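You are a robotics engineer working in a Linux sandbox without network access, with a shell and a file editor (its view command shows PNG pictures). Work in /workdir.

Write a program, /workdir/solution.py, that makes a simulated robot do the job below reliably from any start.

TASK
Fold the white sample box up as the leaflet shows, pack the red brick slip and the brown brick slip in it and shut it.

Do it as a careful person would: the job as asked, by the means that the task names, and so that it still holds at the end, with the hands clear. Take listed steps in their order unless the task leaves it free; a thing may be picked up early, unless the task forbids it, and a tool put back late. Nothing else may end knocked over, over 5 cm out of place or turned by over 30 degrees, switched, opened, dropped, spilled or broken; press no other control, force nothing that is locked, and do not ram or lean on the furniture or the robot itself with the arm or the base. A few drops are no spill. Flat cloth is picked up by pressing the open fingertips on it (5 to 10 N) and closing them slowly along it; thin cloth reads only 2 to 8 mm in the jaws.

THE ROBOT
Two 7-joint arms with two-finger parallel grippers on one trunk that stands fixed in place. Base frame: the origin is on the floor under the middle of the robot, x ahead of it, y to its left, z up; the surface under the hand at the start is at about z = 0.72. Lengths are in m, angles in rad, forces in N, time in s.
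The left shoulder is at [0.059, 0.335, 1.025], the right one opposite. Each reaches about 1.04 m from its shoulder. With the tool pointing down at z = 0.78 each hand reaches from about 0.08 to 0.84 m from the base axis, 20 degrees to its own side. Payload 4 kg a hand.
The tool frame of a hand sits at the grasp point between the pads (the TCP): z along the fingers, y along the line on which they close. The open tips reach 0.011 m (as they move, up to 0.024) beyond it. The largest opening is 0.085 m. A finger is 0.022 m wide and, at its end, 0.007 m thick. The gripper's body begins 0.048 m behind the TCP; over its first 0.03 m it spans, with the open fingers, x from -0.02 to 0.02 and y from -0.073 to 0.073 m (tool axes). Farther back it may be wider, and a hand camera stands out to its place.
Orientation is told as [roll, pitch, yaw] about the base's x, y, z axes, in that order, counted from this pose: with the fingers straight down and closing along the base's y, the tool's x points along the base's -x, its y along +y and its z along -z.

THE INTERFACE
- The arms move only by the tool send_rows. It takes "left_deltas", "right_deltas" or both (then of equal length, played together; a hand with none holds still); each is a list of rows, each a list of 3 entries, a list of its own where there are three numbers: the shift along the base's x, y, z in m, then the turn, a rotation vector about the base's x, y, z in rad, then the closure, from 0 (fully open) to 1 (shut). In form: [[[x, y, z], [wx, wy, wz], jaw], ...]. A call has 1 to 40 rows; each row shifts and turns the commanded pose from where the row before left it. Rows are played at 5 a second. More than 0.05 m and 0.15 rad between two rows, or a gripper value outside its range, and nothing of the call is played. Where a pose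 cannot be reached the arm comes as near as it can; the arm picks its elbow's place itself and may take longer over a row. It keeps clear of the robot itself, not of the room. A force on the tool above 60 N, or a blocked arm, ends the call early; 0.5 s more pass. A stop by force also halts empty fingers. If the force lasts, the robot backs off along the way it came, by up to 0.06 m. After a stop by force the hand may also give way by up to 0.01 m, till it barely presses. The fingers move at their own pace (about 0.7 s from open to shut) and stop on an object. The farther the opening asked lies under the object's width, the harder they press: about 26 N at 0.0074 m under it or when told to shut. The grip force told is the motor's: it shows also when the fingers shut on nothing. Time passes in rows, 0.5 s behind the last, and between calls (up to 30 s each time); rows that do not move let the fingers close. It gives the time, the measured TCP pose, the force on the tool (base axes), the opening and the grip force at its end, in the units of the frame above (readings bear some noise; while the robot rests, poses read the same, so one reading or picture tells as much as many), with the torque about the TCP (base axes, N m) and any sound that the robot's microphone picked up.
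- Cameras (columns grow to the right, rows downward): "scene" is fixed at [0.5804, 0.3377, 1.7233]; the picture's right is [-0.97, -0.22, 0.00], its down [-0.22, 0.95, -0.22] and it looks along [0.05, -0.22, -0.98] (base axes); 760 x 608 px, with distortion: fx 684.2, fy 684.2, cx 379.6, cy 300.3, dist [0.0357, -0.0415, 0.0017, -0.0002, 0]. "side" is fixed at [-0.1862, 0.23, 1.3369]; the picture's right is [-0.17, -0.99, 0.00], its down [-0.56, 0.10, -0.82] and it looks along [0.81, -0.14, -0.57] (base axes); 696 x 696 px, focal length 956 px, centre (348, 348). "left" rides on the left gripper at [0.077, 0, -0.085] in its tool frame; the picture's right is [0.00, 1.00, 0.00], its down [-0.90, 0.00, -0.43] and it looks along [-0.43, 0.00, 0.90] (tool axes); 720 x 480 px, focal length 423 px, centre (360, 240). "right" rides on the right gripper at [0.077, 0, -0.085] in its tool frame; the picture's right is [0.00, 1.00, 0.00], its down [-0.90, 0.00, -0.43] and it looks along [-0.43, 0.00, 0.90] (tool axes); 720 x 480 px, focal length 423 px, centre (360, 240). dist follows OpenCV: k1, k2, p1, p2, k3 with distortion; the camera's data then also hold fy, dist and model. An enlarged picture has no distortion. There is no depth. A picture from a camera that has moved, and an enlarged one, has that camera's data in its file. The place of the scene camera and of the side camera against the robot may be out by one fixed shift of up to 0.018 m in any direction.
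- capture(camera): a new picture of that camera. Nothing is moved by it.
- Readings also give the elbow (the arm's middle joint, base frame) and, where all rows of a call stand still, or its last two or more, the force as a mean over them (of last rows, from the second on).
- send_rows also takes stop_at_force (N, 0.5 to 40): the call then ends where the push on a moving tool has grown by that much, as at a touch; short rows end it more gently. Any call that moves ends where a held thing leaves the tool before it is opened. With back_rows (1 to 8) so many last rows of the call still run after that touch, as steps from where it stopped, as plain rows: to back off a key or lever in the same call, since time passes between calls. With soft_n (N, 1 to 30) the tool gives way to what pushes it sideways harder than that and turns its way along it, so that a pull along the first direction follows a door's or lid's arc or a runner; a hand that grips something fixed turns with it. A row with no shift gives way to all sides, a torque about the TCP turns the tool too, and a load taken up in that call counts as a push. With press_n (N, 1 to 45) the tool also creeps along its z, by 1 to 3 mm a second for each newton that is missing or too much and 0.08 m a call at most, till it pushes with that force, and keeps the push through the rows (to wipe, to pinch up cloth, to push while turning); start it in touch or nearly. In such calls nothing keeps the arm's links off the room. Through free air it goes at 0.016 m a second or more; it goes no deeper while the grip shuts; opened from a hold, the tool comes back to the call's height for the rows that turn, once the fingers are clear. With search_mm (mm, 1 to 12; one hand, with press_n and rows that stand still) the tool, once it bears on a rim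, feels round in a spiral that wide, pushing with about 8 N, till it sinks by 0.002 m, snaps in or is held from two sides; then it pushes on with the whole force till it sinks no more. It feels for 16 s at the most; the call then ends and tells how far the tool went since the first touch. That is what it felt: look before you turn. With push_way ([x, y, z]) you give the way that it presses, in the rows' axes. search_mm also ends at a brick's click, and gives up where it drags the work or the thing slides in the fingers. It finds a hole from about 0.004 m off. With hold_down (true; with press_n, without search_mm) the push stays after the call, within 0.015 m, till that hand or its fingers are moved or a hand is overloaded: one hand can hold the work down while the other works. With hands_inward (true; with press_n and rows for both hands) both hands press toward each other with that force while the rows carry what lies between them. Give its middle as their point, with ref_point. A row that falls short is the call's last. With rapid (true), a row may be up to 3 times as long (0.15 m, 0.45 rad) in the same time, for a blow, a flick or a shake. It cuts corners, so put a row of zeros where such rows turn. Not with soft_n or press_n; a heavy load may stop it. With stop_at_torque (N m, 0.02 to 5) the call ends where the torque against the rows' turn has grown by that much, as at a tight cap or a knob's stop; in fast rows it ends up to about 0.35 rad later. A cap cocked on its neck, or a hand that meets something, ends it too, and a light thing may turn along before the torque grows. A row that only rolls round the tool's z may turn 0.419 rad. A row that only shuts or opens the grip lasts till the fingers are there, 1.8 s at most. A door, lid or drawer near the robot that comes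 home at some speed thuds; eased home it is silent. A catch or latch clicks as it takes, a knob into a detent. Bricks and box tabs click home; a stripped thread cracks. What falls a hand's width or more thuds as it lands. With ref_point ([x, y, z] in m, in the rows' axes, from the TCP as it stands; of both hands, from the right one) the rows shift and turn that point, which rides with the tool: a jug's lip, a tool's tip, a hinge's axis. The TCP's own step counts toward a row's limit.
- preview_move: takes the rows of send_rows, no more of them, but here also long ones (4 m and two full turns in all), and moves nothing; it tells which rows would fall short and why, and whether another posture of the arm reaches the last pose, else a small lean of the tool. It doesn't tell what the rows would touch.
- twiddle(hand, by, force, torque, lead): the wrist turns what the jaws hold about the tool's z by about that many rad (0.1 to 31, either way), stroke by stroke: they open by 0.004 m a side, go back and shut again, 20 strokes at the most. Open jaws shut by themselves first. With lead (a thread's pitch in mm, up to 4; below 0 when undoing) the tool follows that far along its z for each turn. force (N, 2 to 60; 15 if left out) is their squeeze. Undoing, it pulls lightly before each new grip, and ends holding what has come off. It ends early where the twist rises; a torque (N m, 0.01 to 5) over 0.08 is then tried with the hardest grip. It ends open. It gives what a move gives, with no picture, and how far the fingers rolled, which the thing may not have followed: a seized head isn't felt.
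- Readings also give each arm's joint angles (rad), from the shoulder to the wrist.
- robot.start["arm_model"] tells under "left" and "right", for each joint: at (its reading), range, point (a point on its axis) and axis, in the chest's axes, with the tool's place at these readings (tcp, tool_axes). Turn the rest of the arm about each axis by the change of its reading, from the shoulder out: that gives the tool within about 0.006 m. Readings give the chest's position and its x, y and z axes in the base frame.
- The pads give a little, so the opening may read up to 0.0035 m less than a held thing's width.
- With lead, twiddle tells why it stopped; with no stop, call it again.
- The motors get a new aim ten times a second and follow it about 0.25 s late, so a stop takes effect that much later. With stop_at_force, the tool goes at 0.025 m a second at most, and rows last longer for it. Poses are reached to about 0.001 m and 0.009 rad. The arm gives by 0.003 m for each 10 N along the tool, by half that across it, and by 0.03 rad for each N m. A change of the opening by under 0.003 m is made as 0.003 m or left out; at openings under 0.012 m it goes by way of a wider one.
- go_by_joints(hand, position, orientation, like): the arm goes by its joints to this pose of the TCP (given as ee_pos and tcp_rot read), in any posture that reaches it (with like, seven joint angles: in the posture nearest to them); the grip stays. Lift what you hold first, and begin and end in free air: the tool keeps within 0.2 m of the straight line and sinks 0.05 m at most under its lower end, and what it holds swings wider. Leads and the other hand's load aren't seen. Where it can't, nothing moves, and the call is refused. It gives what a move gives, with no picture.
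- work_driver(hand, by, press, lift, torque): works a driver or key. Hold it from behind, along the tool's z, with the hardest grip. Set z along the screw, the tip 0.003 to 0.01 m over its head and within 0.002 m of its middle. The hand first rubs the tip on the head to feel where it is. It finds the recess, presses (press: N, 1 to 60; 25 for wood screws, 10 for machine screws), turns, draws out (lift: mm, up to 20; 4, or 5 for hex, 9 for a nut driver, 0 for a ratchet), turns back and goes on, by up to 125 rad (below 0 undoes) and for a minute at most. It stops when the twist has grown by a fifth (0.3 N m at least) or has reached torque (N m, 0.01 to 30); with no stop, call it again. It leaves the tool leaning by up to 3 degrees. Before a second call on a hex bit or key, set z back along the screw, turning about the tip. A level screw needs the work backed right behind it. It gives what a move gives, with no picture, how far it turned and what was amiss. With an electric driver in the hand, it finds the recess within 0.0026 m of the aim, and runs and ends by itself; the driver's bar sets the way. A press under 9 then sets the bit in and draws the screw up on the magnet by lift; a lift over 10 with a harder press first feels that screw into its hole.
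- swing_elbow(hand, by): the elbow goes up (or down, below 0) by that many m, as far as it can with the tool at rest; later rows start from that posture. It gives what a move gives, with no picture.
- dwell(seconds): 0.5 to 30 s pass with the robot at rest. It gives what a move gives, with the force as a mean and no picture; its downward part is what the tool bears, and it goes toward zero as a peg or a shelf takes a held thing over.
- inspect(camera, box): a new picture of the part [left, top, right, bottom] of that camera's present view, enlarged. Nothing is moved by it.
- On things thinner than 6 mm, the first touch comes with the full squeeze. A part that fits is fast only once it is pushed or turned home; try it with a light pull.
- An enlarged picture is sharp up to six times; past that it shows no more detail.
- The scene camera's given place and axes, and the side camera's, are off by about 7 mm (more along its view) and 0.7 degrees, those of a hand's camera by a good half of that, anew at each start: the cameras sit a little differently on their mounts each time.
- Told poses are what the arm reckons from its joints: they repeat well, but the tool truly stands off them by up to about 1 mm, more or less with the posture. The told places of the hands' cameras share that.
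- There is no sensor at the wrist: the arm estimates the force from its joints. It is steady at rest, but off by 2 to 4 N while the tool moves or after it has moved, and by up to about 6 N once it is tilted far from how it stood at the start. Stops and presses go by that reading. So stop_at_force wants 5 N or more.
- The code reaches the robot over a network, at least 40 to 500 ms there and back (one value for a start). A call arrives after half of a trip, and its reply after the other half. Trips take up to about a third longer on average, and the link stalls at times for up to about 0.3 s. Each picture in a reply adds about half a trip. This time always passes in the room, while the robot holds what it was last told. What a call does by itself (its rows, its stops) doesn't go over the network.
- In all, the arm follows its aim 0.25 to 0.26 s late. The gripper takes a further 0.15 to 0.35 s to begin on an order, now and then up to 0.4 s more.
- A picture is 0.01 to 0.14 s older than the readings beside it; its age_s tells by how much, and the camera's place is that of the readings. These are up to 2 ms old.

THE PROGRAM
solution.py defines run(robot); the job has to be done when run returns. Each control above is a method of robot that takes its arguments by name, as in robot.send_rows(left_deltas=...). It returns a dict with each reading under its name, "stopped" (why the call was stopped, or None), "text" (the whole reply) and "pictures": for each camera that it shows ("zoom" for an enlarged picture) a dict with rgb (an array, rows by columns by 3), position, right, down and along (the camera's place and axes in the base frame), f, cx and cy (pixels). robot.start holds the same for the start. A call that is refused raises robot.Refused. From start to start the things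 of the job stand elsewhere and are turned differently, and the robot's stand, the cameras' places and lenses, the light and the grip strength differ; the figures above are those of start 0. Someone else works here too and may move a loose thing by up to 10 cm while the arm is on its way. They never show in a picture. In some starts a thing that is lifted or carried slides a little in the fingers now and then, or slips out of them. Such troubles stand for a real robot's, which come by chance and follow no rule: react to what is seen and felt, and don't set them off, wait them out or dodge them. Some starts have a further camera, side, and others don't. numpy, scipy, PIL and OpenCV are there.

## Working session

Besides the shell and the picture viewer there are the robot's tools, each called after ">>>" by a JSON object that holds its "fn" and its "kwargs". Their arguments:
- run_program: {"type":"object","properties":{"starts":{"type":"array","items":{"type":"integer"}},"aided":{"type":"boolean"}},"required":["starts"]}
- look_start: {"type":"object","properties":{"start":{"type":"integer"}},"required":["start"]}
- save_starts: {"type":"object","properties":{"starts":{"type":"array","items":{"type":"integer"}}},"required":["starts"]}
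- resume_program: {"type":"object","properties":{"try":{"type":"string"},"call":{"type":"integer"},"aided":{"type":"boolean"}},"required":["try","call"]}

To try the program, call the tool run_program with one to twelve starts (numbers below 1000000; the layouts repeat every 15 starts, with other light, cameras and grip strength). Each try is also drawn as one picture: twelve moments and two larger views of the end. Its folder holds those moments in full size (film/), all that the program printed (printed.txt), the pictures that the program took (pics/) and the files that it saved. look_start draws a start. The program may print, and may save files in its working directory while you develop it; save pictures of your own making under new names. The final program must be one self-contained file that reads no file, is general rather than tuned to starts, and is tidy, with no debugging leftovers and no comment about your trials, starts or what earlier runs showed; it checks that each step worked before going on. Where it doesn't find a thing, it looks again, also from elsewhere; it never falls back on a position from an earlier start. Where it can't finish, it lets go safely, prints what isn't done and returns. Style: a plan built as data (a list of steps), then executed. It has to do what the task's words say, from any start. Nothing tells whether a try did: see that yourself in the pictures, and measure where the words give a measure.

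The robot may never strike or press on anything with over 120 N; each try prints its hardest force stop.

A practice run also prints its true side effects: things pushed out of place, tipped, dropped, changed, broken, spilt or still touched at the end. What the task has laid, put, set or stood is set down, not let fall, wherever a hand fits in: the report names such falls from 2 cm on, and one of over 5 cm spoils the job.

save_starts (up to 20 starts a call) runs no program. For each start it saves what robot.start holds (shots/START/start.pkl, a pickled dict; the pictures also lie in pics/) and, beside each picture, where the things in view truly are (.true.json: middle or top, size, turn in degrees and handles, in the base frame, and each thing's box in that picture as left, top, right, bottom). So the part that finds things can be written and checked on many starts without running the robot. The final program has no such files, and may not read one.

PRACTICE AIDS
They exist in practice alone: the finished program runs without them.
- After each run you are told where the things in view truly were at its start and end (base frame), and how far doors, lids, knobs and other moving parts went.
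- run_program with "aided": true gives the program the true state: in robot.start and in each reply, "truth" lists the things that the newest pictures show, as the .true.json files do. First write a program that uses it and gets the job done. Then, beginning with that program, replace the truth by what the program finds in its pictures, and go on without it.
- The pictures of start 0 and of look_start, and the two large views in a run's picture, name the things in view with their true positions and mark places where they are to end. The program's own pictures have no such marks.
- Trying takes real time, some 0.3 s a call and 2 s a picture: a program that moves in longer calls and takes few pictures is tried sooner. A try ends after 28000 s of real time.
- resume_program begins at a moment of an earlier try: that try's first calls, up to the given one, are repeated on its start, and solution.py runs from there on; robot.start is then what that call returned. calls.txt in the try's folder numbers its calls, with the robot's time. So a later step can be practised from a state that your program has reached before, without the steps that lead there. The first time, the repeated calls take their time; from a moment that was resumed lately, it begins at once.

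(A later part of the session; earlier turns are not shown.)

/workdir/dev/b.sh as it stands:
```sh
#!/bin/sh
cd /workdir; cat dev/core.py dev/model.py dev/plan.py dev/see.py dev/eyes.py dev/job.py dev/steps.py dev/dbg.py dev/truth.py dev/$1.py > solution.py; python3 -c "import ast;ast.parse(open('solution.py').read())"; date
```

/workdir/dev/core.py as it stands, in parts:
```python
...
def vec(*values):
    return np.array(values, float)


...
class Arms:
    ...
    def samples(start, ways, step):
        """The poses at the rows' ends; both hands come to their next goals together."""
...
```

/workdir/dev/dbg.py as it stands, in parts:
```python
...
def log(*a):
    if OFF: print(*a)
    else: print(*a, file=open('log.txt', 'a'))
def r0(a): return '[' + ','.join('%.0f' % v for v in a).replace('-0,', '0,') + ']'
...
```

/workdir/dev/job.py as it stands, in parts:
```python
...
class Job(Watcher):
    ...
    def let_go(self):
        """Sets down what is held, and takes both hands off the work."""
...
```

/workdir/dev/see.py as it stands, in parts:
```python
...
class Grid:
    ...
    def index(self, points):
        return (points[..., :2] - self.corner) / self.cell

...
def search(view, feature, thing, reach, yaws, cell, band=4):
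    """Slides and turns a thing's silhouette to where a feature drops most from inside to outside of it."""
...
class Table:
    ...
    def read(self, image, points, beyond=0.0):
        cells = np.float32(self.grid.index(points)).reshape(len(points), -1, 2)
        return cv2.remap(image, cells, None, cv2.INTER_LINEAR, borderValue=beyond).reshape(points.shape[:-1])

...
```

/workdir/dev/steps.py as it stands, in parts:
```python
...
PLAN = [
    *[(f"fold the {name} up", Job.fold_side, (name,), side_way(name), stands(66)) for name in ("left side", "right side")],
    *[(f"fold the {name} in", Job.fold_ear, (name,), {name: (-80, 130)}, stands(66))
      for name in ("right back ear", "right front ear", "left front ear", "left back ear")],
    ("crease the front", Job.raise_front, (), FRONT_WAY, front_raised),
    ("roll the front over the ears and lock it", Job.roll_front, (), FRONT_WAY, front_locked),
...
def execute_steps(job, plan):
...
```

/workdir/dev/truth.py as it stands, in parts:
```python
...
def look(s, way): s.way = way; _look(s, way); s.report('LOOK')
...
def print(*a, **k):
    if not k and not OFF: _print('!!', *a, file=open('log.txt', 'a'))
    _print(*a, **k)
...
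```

View /workdir/v/a.png

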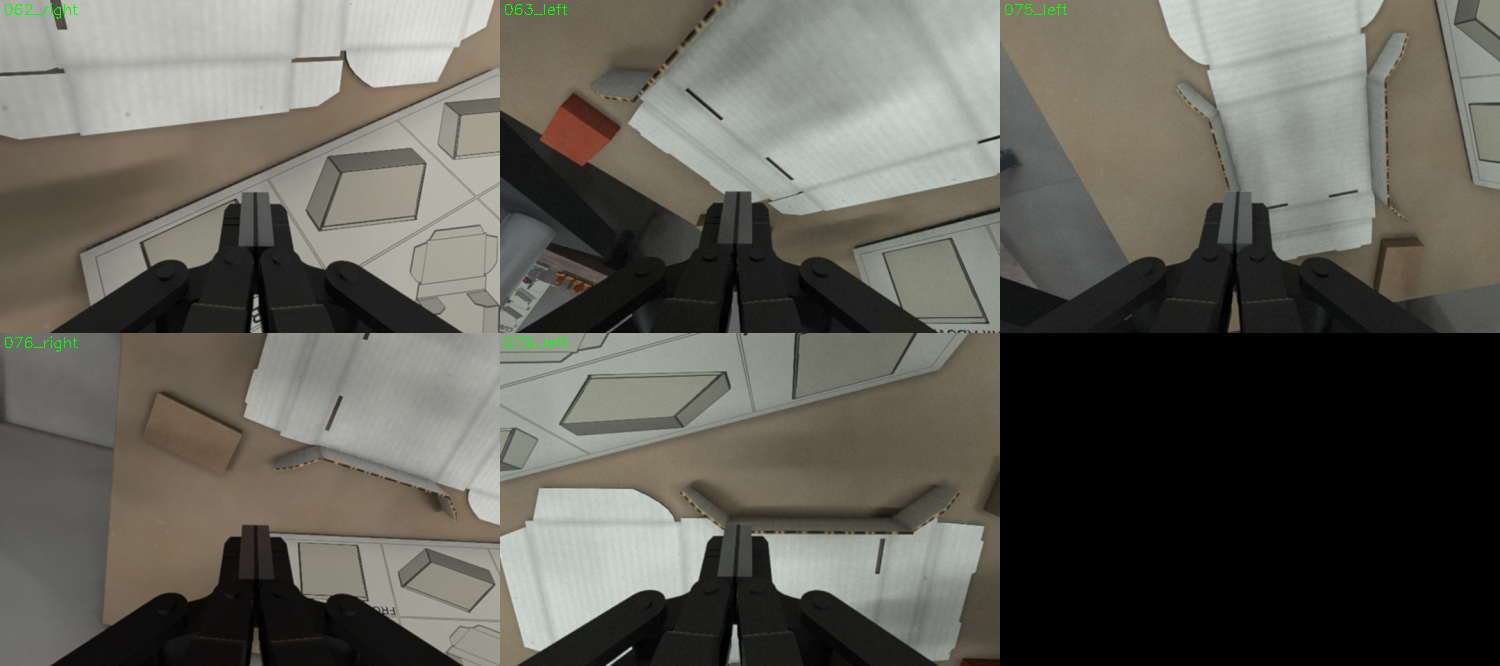

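```bash
cd /workdir; cat dev/mk.py; cat dev/off.py; cat dev/ed.py
```

```text
# mk.py run call first_step [last_step] : builds a resume program from a logged look
import sys,glob,pickle,base64,zlib,os
d=glob.glob('/workdir/runs/'+sys.argv[1]+'*')[0]; call=int(sys.argv[2])
src=open(d+'/origin.txt').read().strip() if os.path.exists(d+'/origin.txt') else d
data=pickle.load(open(d+'/data.pkl','rb')); nxt=[e for e in data if e['call']>call]; e=nxt[0] if nxt else data[-1]
sv=pickle.load(open(src+'/survey.pkl','rb')); t=sv['table']
import numpy as np
t={k:(v.astype(np.float16) if k in('inside','clear') else v) for k,v in t.items() if k not in('plan','other','grid')}
blob=base64.b85encode(zlib.compress(pickle.dumps((e['errors'],e['belief'],t,src)))).decode()
last=sys.argv[4] if len(sys.argv)>4 else ''
open('/workdir/dev/er.py','w').write('''def run(robot):
    import base64, zlib
    errors, belief, t, src = pickle.loads(zlib.decompress(base64.b85decode(%r)))
    open('origin.txt','w').write(src)
    J = Dev(robot); J.cameras = {k: Camera((0.4, 4)) for k in errors}; J.robot.n = %d
    for k, (e, h) in errors.items(): J.cameras[k].error, J.cameras[k].hues = e, h
    J.box = Box(*belief); J.table = T = Table.__new__(Table); T.grid = Grid(vec(600, 50), 600, 3)
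    T.inside, T.clear = np.float32(t['inside']), np.float32(t['clear']); T.leaflet = Leaflet(t['leaflet']['origin'], t['leaflet']['yaw'])
    J.arms.clicks = 2
    if 'white sample box' in J.robot.T and J.box.angles['front wall'] > 80: J.box.angles.update({'wall top': 80, 'inner wall': 99})
    J.look({})
    print('left:', [s[0] for s in execute_steps(J, PLAN[%s:%s])][:1])
''' % (blob,call,sys.argv[3],last))
os.system('/workdir/dev/b.sh er')
import sys,time; sys.path.insert(0,'dev'); sys.path.insert(0,'.'); from fake import Fake
import solution as S, numpy as np
S.OFF=True; V=len(sys.argv)>2
out=[]
S.log=lambda *a:out.append(' '.join(map(str,a)))
class Off(S.Dev):
    def pushing(s,h,p,f): return p
    def view(s,n): return None
    def unwind(s): pass
    def spot_slip(s,*a): return True
    def make_sure(s,c): s.doubtful.discard(c)
    def carry(s,c,g,o):
        S.Job.carry(s,c,g,o); s.slips[c]=g
    def report(s,t): pass
    def share(s,work,spots,shapes,*a,**k):
        try: return S.Dev.share(s,work,spots,shapes,*a,**k)
        except S.Failed:
            import pickle; pickle.dump((s.box,s.table,dict(s.arms.aim),work,spots,shapes,k),open('v/share_%d.pkl'%n,'wb')); raise
    def travel(s,*a,**k):
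        try: S.Job.travel(s,*a,**k)
        except S.Failed:
            out.append('  travel failed %.0f %s %s'%(s.room,{h:S.r0(np.r_[s.box.local(p[:3]),p[3:]]) for h,p in s.arms.aim.items()},{h:S.r0(np.r_[s.box.local(p[:3]),p[3:]]) for h,p in a[0].items()})); raise
        if s.room<10:
            g={**s.arms.aim}; b={h:S.posture(h,g[h]) for h in S.HANDS}
            out.append('  travel room %.0f %s; at end: between %.0f things %s ease %s'%(s.room,sys._getframe(1).f_code.co_name,S.room_between(b['left'][0],b['right'][0]),S.r0([s.room_from_things(b[h][0]) for h in S.HANDS]),S.r0([b[h][1] for h in S.HANDS])))
S.find_slip=lambda v,c,s,r:(1,s); S.lid_lies_level=lambda v,b:True; S.fit=lambda v,f,b,*a,**k:(b,100,0); S.locate=lambda v,b,w:(b,100,0); S.measure=lambda v,b,w:b
def width(s,h):
    f=sys._getframe(1).f_code.co_name
    return 50 if f in('carry','grasp') else 9 if f in('draw_near','roll_front') else 1000*s.reply[h+'_width']
S.Arms.width=width; S.Arms.raise_elbows=lambda s,h:setattr(OBJ[0],'room',sys._getframe(1).f_locals.get('room',99)); OBJ=[0]
def survey(s):
    v=S.View(s.cameras['scene'],s.robot.start['pictures']['scene'],s.arms.balls('scene')); S.guess_hues(v); t=s.true_box()
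    _,r=S.find_box(v,t,50,range(-6,7,3)); S.learn_hues(v,r); v.camera.error[3:]+=v.mount[0]@(t.origin-r.origin)
    s.box,s.table=t,S.Table(v,t); next(s.wide_views()); rim=t.edges(); s.overlook(rim,235); s.overlook(rim,190,True); s.overlook(rim,60)
    import glob,pickle
    for f in sorted(glob.glob('runs/*_start*/survey.pkl'))[::-1]:
        if int(f.split('start')[1].split('/')[0])%15==n%15 and int(f[5:8])>=59:
            T=pickle.load(open(f,'rb'))['table']; s.table.inside,s.table.clear=T['inside'],T['clear']; s.table.leaflet=S.Leaflet(T['leaflet']['origin'],T['leaflet']['yaw']); break
    for c in('red','brown'):
        b=s.robot.T.get(c+' brick slip',dict(centre=(.47,-.2),yaw=80)); s.slips[c]=S.Slip((1000*b['centre'][0],1000*b['centre'][1],720),b['yaw'])
    out.append('  leaf %s %.0f left %.0f'%(S.r0(t.local(s.table.leaflet.origin)[:2]),S.wrap(s.table.leaflet.yaw-t.yaw+90),s.table.read(s.table.inside,t.at(-100,0)[None])[0]+100))
S.Job.survey=survey; S.TRIES=1
S.print=lambda *a:out.append('!! '+' '.join(map(str,a)))
for n in eval(sys.argv[1]):
    t=time.time(); f=Fake(n); out.clear(); J=OBJ[0]=Off(f); left=S.execute(J,[])
    for st in S.PLAN:
        if S.execute_steps(J,[st]):
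            out.append('!! not done '+st[0])
            J.box.angles.update({k:85 for k in st[3]})
    print(n,'cpu %.0f robot %.0f'%(time.time()-t,f.r['time_s']),'end',S.r0([*J.box.at(0,182)[:2],J.box.yaw]))
    for l in out:
        if V or l.startswith(('!!','  leaf','  travel','  choose make','  choose XX')): print(l)
def edit(f,*pairs):
    s=open('/workdir/dev/'+f).read()
    for a,b in pairs:
        assert s.count(a)==1,(s.count(a),a); s=s.replace(a,b)
    open('/workdir/dev/'+f,'w').write(s)
def between(f,a,b,new):
    s=open('/workdir/dev/'+f).read(); i=s.index(a); j=s.index(b,i) if b else len(s)
    open('/workdir/dev/'+f,'w').write(s[:i]+new+s[j:])
```

```bash
cd /workdir; python3 dev/mk.py 069_start369 61 2 3; python3 - <<'E'
s=open('/workdir/dev/er.py').read()
s=s.replace("    J.look({})\n","""    J.spot_slip = lambda *a: True; J.make_room = lambda *a: None
    mv = J.arms.move
    def small(ways, step=40.0, **k):
        (h, w), *rest = ways.items()
        if rest or len(w) != 16: return mv(ways, step, **k)
        for i in range(0, 16, 2):
            try: mv({h: w[i:i + 2]}, step, **k)
            finally:
                r = J.arms.reply; log('   q', r0(np.degrees(r['right_joint angles'])), r0(np.degrees(r['left_joint angles'])), r0(1000 * vec(*r['right_elbow'])), r0(1000 * vec(*r['left_elbow'])))
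    J.arms.move = small
""")
open('/workdir/dev/er.py','w').write(s)
E
dev/b.sh er
```

```text
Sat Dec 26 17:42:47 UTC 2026
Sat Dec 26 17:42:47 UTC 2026
```

>>> {"fn": "resume_program", "kwargs": {"try": "069_start369", "call": 61, "aided": true}}

```text
start 369: the program ran to its end; ended at 154 s after 18 calls; force stops 0; side effects: none; picture: runs/070_start369/film.png
truly, at the start (base frame, m): white sample box middle [0.61, 0.088, 0.721], turned -47.0 degrees; red brick slip middle [0.414, -0.013, 0.73], turned -154.0 degrees; white sample box inside top [0.611, 0.089, 0.723], turned -47.0 degrees; brown brick slip middle [0.532, -0.107, 0.73], turned 170.0 degrees; white sample box left side middle [0.54, 0.162, 0.721], turned to 0.0 degrees (shut 90.0, open 0.0); white sample box left front ear middle [0.472, 0.096, 0.721], turned to 0.0 degrees (shut 90.0, open 0.0); white sample box left back ear middle [0.608, 0.225, 0.721], turned to 0.0 degrees (shut 90.0, open 0.0); white sample box right front ear middle [0.61, -0.05, 0.721], turned to 0.0 degrees (shut 90.0, open 0.0); white sample box inner wall middle [0.509, -0.007, 0.721], turned to 0.0 degrees (shut 90.0, open 0.0); white sample box wall top middle [0.525, 0.008, 0.721], turned to 0.0 degrees (shut 90.0, open 0.0); white sample box front wall middle [0.542, 0.024, 0.721], turned to -0.0 degrees (shut 90.0, open 0.0); white sample box back wall middle [0.678, 0.153, 0.721], turned to -0.0 degrees (shut 90.0, open 0.0); white sample box left lid wing middle [0.681, 0.282, 0.721], turned to 0.0 degrees (shut 90.0, open 0.0); white sample box lid middle [0.742, 0.213, 0.721], turned to 0.0 degrees (shut 90.0, open 0.0); white sample box right side middle [0.679, 0.015, 0.721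], turned to 0.0 degrees (shut 90.0, open 0.0); white sample box right back ear middle [0.747, 0.079, 0.721], turned to 0.0 degrees (shut 90.0, open 0.0)
truly, at the end (base frame, m): white sample box middle [0.606, 0.089, 0.722], turned -46.0 degrees; red brick slip middle [0.38, 0.014, 0.73], turned -139.0 degrees; white sample box inside top [0.607, 0.09, 0.723], turned -46.0 degrees; brown brick slip middle [0.534, -0.129, 0.73], turned -146.0 degrees; white sample box left back ear middle [0.602, 0.221, 0.739], turned to -36.9 degrees (shut 90.0, open 0.0); white sample box right front ear middle [0.61, -0.044, 0.74], turned to -37.7 degrees (shut 90.0, open 0.0); white sample box inner wall middle [0.507, -0.008, 0.722], turned to -0.0 degrees (shut 90.0, open 0.0); white sample box wall top middle [0.523, 0.008, 0.722], turned to 0.0 degrees (shut 90.0, open 0.0); white sample box front wall middle [0.539, 0.024, 0.722], turned to 0.5 degrees (shut 90.0, open 0.0); white sample box left lid wing middle [0.675, 0.284, 0.722], turned to 0.1 degrees (shut 90.0, open 0.0); white sample box back wall middle [0.673, 0.155, 0.722], turned to -0.0 degrees (shut 90.0, open 0.0); white sample box lid middle [0.737, 0.216, 0.722], turned to 0.0 degrees (shut 90.0, open 0.0); white sample box left side middle [0.548, 0.15, 0.741], turned to 82.3 degrees (shut 90.0, open 0.0); white sample box right back ear middle [0.7, 0.095, 0.743], turned to 88.5 degrees (shut 90.0, open 0.0); white sample box right side middle [0.664, 0.03, 0.741], turned to 85.1 degrees (shut 90.0, open 0.0); white sample box left front ear middle [0.473, 0.097, 0.739], turned to -36.9 degrees (shut 90.0, open 0.0)
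truly, parts that move: white sample box left side turns from 90 (shut) to 0 (open) degrees: 0 at the start, 0 to 160.6 on the way, 82.3 at the end; white sample box left front ear turns from 90 (shut) to 0 (open) degrees: 0 at the start, -74.5 to 0 on the way, -36.9 at the end; white sample box left back ear turns from 90 (shut) to 0 (open) degrees: 0 at the start, -74.5 to 0.1 on the way, -36.9 at the end; white sample box right front ear turns from 90 (shut) to 0 (open) degrees: 0 at the start, -76.4 to 0 on the way, -37.7 at the end; white sample box inner wall turns from 90 (shut) to 0 (open) degrees: 0 at the start, 0 to 0 on the way, -0 at the end; white sample box wall top turns from 90 (shut) to 0 (open) degrees: 0 at the start, 0 to 0 on the way, 0 at the end; white sample box front wall turns from 90 (shut) to 0 (open) degrees: -0 at the start, -0 to 0.5 on the way, 0.5 at the end; white sample box back wall turns from 90 (shut) to 0 (open) degrees: -0 at the start, -0 to 0.4 on the way, -0 at the end
left: []
```

```bash
cd /workdir; cut -c1-200 $(ls -d runs/* | tail -1)/log.txt
```

```text
== fold the right back ear in (call 61)
  share left [116,66,11] [-5,6,-47] hold [-25,-20,8] [-19,-11,180] room 29
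 #62 t=127 small:1951 l[118,61,124] F[0,-2,0] w0 r[-25,-20,96] F[1,0,-0] w0  rs=85 ls=82 rfe=-38 lfe=-37 rbe=-38 lbe=-37 X=609 Y=88 A=-47
 ~ locate has_moved good 167 bad 104 shift 1.9
 #65 t=130 small:1951 l[118,61,49] F[-2,-1,-0] w0 r[-25,-20,20] F[0,0,-0] w0  
 #66 t=133 small:1951 l[118,62,12] F[0,2,1] w0 r[-25,-20,7] F[-1,1,31] w0  
 #67 t=134 small:1953 l[117,79,13] F[0,-2,1] w0 r[-25,-20,7] F[-1,1,31] w0  
   q [38,54,-6,89,31,16,112] [16,72,-16,37,12,64,23] [331,-128,1276] [446,225,1157]
 #68 t=135 small:1953 l[101,94,13] F[0,1,1] w0 r[-25,-20,7] F[-1,1,31] w0  rbe=-0
   q [38,54,-6,89,31,16,112] [14,71,-16,41,12,63,24] [331,-128,1276] [446,240,1166]
 #69 t=136 small:1953 l[93,103,12] F[-1,-2,0] w0 r[-25,-20,7] F[-1,1,31] w0  rs=89 rbe=14
   q [38,54,-6,89,31,16,112] [13,70,-16,42,12,62,25] [331,-128,1276] [447,249,1170]
 #70 t=138 small:1953 l[77,104,12] F[1,0,2] w0 r[-25,-20,7] F[-1,1,31] w0  rs=93 rbe=38
   q [38,54,-6,89,31,16,112] [11,68,-16,47,12,59,25] [331,-128,1276] [443,259,1184]
 #71 t=140 small:1953 l[61,92,12] F[1,1,-1] w0 r[-27,-22,7] F[-3,-3,32] w0  rbe=80 X=606
   q [37,53,-6,89,31,16,112] [10,65,-17,55,14,55,23] [331,-129,1276] [435,268,1205]
 #72 t=140 small:1953 l[53,77,12] F[0,2,1] w0 r[-27,-22,7] F[-3,-3,32] w0  rs=89 rbe=117
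   q [37,53,-6,89,31,16,112] [11,63,-17,59,14,52,21] [331,-129,1276] [429,267,1217]
 #73 t=142 small:1953 l[56,59,12] F[0,1,1] w0 r[-27,-22,7] F[-3,-3,32] w0  rs=81 rbe=152
   q [37,53,-6,89,31,16,112] [12,62,-17,61,14,51,20] [331,-129,1276] [424,258,1222]
 #74 t=143 small:1953 l[63,51,12] F[-1,-1,2] w0 r[-27,-22,7] F[-3,-2,32] w0  rbe=170
   q [37,53,-6,89,31,16,112] [13,63,-17,61,14,51,19] [331,-129,1276] [424,251,1221]
 #75 t=149 small:1951 l[112,55,53] F[-1,1,1] w0 r[-27,-22,7] F[-3,-2,32] w0  rs=85 rbe=88
 #76 t=150 small:1951 l[114,57,53] F[0,0,1] w0 r[-24,-20,18] F[0,-1,-0] w0  
 #77 t=154 small:1951 l[-65,129,211] F[0,0,0] w0 r[35,-128,210] F[0,0,1] w0  
 ~ locate look good 284 bad 55 shift 0.9
LOOK t=154 box[606,89,-46] err[-0.1,-1.8] 0.1 rs=85+1 ls=82+0 rfe=-38+0 lfe=-37-3 rbe=88-4 lbe=-37+4
!! left: []
```

```bash
cd /workdir; python3 - <<'E'
s=open('/workdir/dev/er.py').read()
a=s.index("        for i in range(0, 16, 2):"); b=s.index("    J.arms.move = small")
s=s[:a]+"""        P = J.arms.samples(J.arms.aim, ways, step)[h]; log('rows', len(P))
        for part in [P[1:21]] + [[p] for p in P[21:]]:
            try: mv({h: list(part)}, step * 1.05, **k)
            finally:
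                r = J.arms.reply; log('   q', r0(np.degrees(r['right_joint angles'])), r0(np.degrees(r['left_joint angles'])), r0(1000 * vec(*r['right_elbow'])), r0(1000 * vec(*r['left_elbow'])))
        raise SystemExit
"""+s[b:]
s=s.replace("raise SystemExit","J.let_go(); raise KeyError").replace("    print('left:', [s[0] for s in execute_steps(J, PLAN[2:3])][:1])","    try: execute_steps(J, PLAN[2:3])\n    except KeyError: pass")
open('/workdir/dev/er.py','w').write(s)
E
dev/b.sh er; grep -v "^ #" runs/069_start369/log.txt | grep -E "LOOK|SURVEY|!!|==" | cut -c1-170 | head -40
```

```text
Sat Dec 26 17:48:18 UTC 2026
== find the things (call 0)
SURVEY t=22 box[610,88,-47] err[-0.8,-2.3] 0.2  red[-61,-209] e1 brown[88,-189] e2
== fold the left side up (call 13)
LOOK t=87 box[611,87,-47] err[-2.7,0.7] -0.0 ls=82-1 lfe=-37-1 lbe=-37+4 red[-102,-221] e1 brown[105,-204] e4
== fold the right side up (call 47)
LOOK t=123 box[609,88,-47] err[-0.1,-1.7] -0.2 rs=85+0 rfe=-38+0 rbe=-38+1 red[-101,-218] e1 brown[108,-201] e1
== fold the right back ear in (call 61)
!! fold the right back ear in: stopped in row 24 (right hand): the force on the tool passed its limit at 60 N (the readings are from after the stop); the commanded pose i
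LOOK t=146 box[593,74,-52] err[-0.4,-2.3] -0.1 rs=81+1 lfe=-32-4 rbe=80-3 red[-83,-204] e1 brown[124,-170] e1
== fold the right front ear in (call 71)
LOOK t=189 box[593,74,-52] err[-0.5,-2.0] -0.0 rs=85+1 rfe=78+1 red[-83,-204] e1 brown[126,-187] e1
== fold the left front ear in (call 93)
LOOK t=222 box[593,74,-52] err[-1.0,-2.1] 0.0 lfe=79+1 red[-84,-203] e1 brown[125,-188] e2
== fold the left back ear in (call 105)
LOOK t=250 box[593,74,-52] err[-1.0,-3.0] 0.1 lbe=88-6 red[-84,-204] e3 brown[125,-187] e2
== crease the front (call 117)
LOOK t=284 box[593,75,-52] err[-1.4,-0.2] 0.2 rs=82+3 fw=22-5 wt=6+6 iw=74+0 red[-83,-206] e1 brown[126,-191] e2
== roll the front over the ears and lock it (call 133)
LOOK t=322 box[592,75,-53] err[-1.5,-0.5] 0.6 rs=89-1 ls=89-1 rfe=90+0 lfe=90+0 fw=89+1 wt=87-6 iw=92+8 red[-81,-208] e4 brown[124,-187] e4
== pack the red slip (call 150)
!! pack the red slip: stopped in row 8 (left hand): the held thing left the tool; the commanded pose is now the measured one
LOOK t=342 box[592,75,-53] err[-0.4,-1.7] 0.4 wt=87-6 iw=92+8 brown[128,-187] e2
== pack the red slip (call 161)
LOOK t=376 box[592,75,-53] err[-0.5,-0.7] 0.3 wt=87-6 iw=92+8 brown[127,-187] e2 red[-33,5] e3
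== push the red slip aside (call 179)
LOOK t=387 box[589,78,-54] err[-0.1,-0.4] 0.5 wt=87-6 iw=92+8 brown[135,-186] e2 red[-32,5] e2
== pack the brown slip (call 186)
LOOK t=412 box[588,79,-54] err[-0.9,-1.4] 0.3 wt=87-6 iw=92+8 red[-36,6] e0 brown[32,3] e2
== bring the lid within reach (call 200)
LOOK t=429 box[417,48,-58] err[-1.0,-0.5] -0.6 wt=84-3 iw=95+5 red[-37,4] e1 brown[29,2] e3
== fold the right lid wing up (call 208)
LOOK t=456 box[416,49,-59] err[-1.8,-0.5] 0.0 rlw=92+0 red[-34,4] e1 brown[29,3] e5
== fold the left lid wing up (call 221)
LOOK t=483 box[416,49,-59] err[-2.2,-0.3] -1.1 llw=90-3 red[-39,6] e4 brown[31,2] e5
== fold the lid flap up (call 235)
LOOK t=511 box[414,46,-59] err[-1.4,-1.3] -0.4 lf=65-5 red[-37,1] e5 brown[33,0] e5
== have the red slip in the box (call 249)
LOOK t=515 box[414,46,-59] err[-0.9,-0.9] -0.4  red[-36,4] e1 brown[32,2] e3
== have the brown slip in the box (call 252)
LOOK t=517 box[414,46,-59] err[-0.8,-1.1] -0.5  red[-37,5] e1 brown[35,2] e4
```

>>> {"fn": "resume_program", "kwargs": {"try": "069_start369", "call": 61, "aided": true}}

```text
start 369: the program ran to its end; ended at 145 s after 11 calls; force stops 0; side effects: none; picture: runs/071_start369/film.png
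truly, at the start (base frame, m): white sample box middle [0.61, 0.088, 0.721], turned -47.0 degrees; red brick slip middle [0.414, -0.013, 0.73], turned -154.0 degrees; white sample box inside top [0.611, 0.089, 0.723], turned -47.0 degrees; brown brick slip middle [0.532, -0.107, 0.73], turned 170.0 degrees; white sample box left side middle [0.54, 0.162, 0.721], turned to 0.0 degrees (shut 90.0, open 0.0); white sample box left front ear middle [0.472, 0.096, 0.721], turned to 0.0 degrees (shut 90.0, open 0.0); white sample box left back ear middle [0.608, 0.225, 0.721], turned to 0.0 degrees (shut 90.0, open 0.0); white sample box right front ear middle [0.61, -0.05, 0.721], turned to 0.0 degrees (shut 90.0, open 0.0); white sample box inner wall middle [0.509, -0.007, 0.721], turned to 0.0 degrees (shut 90.0, open 0.0); white sample box wall top middle [0.525, 0.008, 0.721], turned to 0.0 degrees (shut 90.0, open 0.0); white sample box front wall middle [0.542, 0.024, 0.721], turned to -0.0 degrees (shut 90.0, open 0.0); white sample box back wall middle [0.678, 0.153, 0.721], turned to -0.0 degrees (shut 90.0, open 0.0); white sample box left lid wing middle [0.681, 0.282, 0.721], turned to 0.0 degrees (shut 90.0, open 0.0); white sample box lid middle [0.742, 0.213, 0.721], turned to 0.0 degrees (shut 90.0, open 0.0); white sample box right side middle [0.679, 0.015, 0.721], turned to 0.0 degrees (shut 90.0, open 0.0); white sample box right back ear middle [0.747, 0.079, 0.721], turned to 0.0 degrees (shut 90.0, open 0.0)
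truly, at the end (base frame, m): white sample box middle [0.6, 0.079, 0.722], turned -48.0 degrees; red brick slip middle [0.38, 0.014, 0.73], turned -139.0 degrees; white sample box inside top [0.601, 0.08, 0.723], turned -48.0 degrees; brown brick slip middle [0.534, -0.129, 0.73], turned -146.0 degrees; white sample box right back ear middle [0.693, 0.078, 0.744], turned to 95.6 degrees (shut 90.0, open 0.0); white sample box left side middle [0.543, 0.141, 0.741], turned to 82.3 degrees (shut 90.0, open 0.0); white sample box front wall middle [0.531, 0.016, 0.722], turned to 1.0 degrees (shut 90.0, open 0.0); white sample box left front ear middle [0.467, 0.09, 0.739], turned to -33.8 degrees (shut 90.0, open 0.0); white sample box right side middle [0.657, 0.016, 0.741], turned to 80.0 degrees (shut 90.0, open 0.0); white sample box wall top middle [0.514, 0.0, 0.722], turned to 0.0 degrees (shut 90.0, open 0.0); white sample box back wall middle [0.669, 0.142, 0.722], turned to 0.0 degrees (shut 90.0, open 0.0); white sample box inner wall middle [0.497, -0.015, 0.723], turned to -0.0 degrees (shut 90.0, open 0.0); white sample box right front ear middle [0.599, -0.055, 0.738], turned to -33.5 degrees (shut 90.0, open 0.0); white sample box left back ear middle [0.6, 0.21, 0.739], turned to -36.9 degrees (shut 90.0, open 0.0); white sample box right lid wing middle [0.798, 0.135, 0.722], turned to 0.0 degrees (shut 90.0, open 0.0); white sample box lid middle [0.735, 0.201, 0.722], turned to -0.0 degrees (shut 90.0, open 0.0)
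truly, parts that move: white sample box left side turns from 90 (shut) to 0 (open) degrees: 0 at the start, 0 to 83.2 on the way, 82.3 at the end; white sample box left front ear turns from 90 (shut) to 0 (open) degrees: 0 at the start, -36.9 to 0 on the way, -33.8 at the end; white sample box left back ear turns from 90 (shut) to 0 (open) degrees: 0 at the start, -36.9 to 0 on the way, -36.9 at the end; white sample box right front ear turns from 90 (shut) to 0 (open) degrees: 0 at the start, -37.8 to 0 on the way, -33.5 at the end; white sample box inner wall turns from 90 (shut) to 0 (open) degrees: 0 at the start, 0 to 0 on the way, -0 at the end; white sample box wall top turns from 90 (shut) to 0 (open) degrees: 0 at the start, 0 to 0 on the way, 0 at the end; white sample box front wall turns from 90 (shut) to 0 (open) degrees: -0 at the start, -0 to 2.5 on the way, 1 at the end; white sample box back wall turns from 90 (shut) to 0 (open) degrees: -0 at the start, -9.8 to 0.4 on the way, 0 at the end
```

```bash
cd /workdir; cut -c1-200 $(ls -d runs/* | tail -1)/log.txt
```

```text
== fold the right back ear in (call 61)
  share left [116,66,11] [-5,6,-47] hold [-25,-20,8] [-19,-11,180] room 29
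 #62 t=127 small:1951 l[118,62,124] F[0,-2,1] w0 r[-24,-20,94] F[1,0,0] w0  rs=85 ls=82 rfe=-38 lfe=-37 rbe=-38 lbe=-37 X=609 Y=88 A=-47
 ~ locate has_moved good 163 bad 106 shift 1.8
 #65 t=130 small:1951 l[118,62,49] F[0,0,-1] w0 r[-25,-20,19] F[1,1,-0] w0  
 #66 t=133 small:1951 l[118,61,13] F[0,2,0] w0 r[-25,-21,7] F[1,1,32] w0  
rows 25
 #67 t=137 small:1954 l[61,86,20] F[17,26,-2] w0 r[-33,-30,8] F[-8,-17,42] w0  rs=97 lfe=-34 rbe=64 fw=2 bw=-10 lid=8 X=596
   q [37,53,-8,89,30,18,113] [11,63,-16,58,14,52,20] [331,-133,1280] [427,263,1219]
 #68 t=139 small:1954 l[57,58,12] F[0,1,1] w0 r[-32,-29,6] F[-7,-14,38] w0  rs=81 rbe=154 bw=0 lid=-0
   q [37,53,-7,89,30,17,113] [12,63,-17,60,14,52,20] [331,-132,1278] [425,256,1220]
 #69 t=140 small:1954 l[60,55,13] F[-2,2,-0] w0 r[-32,-29,6] F[-7,-14,37] w0  rbe=166
   q [37,53,-7,89,30,17,113] [13,63,-17,60,14,52,19] [331,-132,1278] [425,253,1219]
 #70 t=141 small:1954 l[62,54,13] F[-3,4,1] w0 r[-32,-29,6] F[-6,-13,37] w0  rbe=172 X=598
   q [37,53,-7,89,30,17,113] [13,63,-16,59,14,53,19] [331,-132,1278] [425,250,1218]
 #71 t=142 small:1954 l[62,54,13] F[-3,4,1] w0 r[-32,-29,6] F[-6,-13,37] w0  
   q [37,53,-7,89,30,17,113] [13,63,-16,59,14,53,19] [331,-132,1278] [425,250,1218]
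 #72 t=145 small:1951 l[64,51,82] F[1,0,1] w0 r[-24,-34,48] F[0,-1,-1] w0  rfe=-34 rbe=96 X=600 Y=79
```

```bash
cd /workdir; cat > /tmp/ears.py <<'E'
import re,glob
import numpy as np
out={}
for f in sorted(glob.glob('runs/06[3469]_start*/log.txt')):
    L=open(f).read().split('\n'); rs={}
    for i,l in enumerate(L):
        if l.startswith('LOOK'): rs.update(re.findall(r' ([lr]s)=(\d+)',l))
        m=re.match(r'== fold the (\w+ \w+) ear',l)
        if not m: continue
        j=i+1
        while not L[j].startswith(('==','LOOK')) and j<len(L)-1: j+=1
        blk=L[i:j]; th=[b for b in blk if 'take_hold' in b]; fe=[b for b in blk if 'fold_ear' in b and b.startswith(' #')]
        sh=[b for b in blk if b.startswith('  share')]
        if not th or not fe: continue
        h='r' if 'left' in sh[-1][:14] else 'l'
        p=[np.array(eval(re.search(' '+h+r'(\[\S+\])',b)[1])) for b in (th[-1],fe[0])]
        out.setdefault(m[1],[]).append('%s:%.0f'%(rs.get(m[1][0]+'s'),np.linalg.norm((p[1]-p[0])[:2])))
for k,v in out.items(): print(k,*v)
E
python3 /tmp/ears.py
```

```text
right back 85:1 85:0 85:1 84:1 86:9 86:1 85:1 85:1 86:2 85:2 85:0 86:1 85:1 85:0 85:1 85:2 85:1 83:0 85:0 85:0 85:1 84:1 85:1 87:0 85:0 85:13 85:1 85:6
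right front 85:0 85:0 85:0 84:0 86:0 85:1 85:1 86:1 85:1 85:1 86:0 85:0 85:0 85:0 85:0 85:1 83:0 85:1 85:1 85:0 84:0 85:0 87:1 85:1 81:1 85:1 85:1
left front 83:1 83:1 83:1 86:1 82:0 82:0 81:0 84:1 83:1 82:1 84:0 82:1 82:0 84:0 83:1 82:1 84:0 85:1 82:1 84:0 85:0 84:0 84:0 84:0 82:1 83:0 83:0
left back 83:0 83:1 83:2 86:1 82:0 82:1 81:1 84:1 83:1 82:1 84:0 82:0 82:0 84:0 83:1 82:1 84:1 85:1 82:1 84:1 85:0 84:0 84:1 84:1 82:1 83:1 83:0
```

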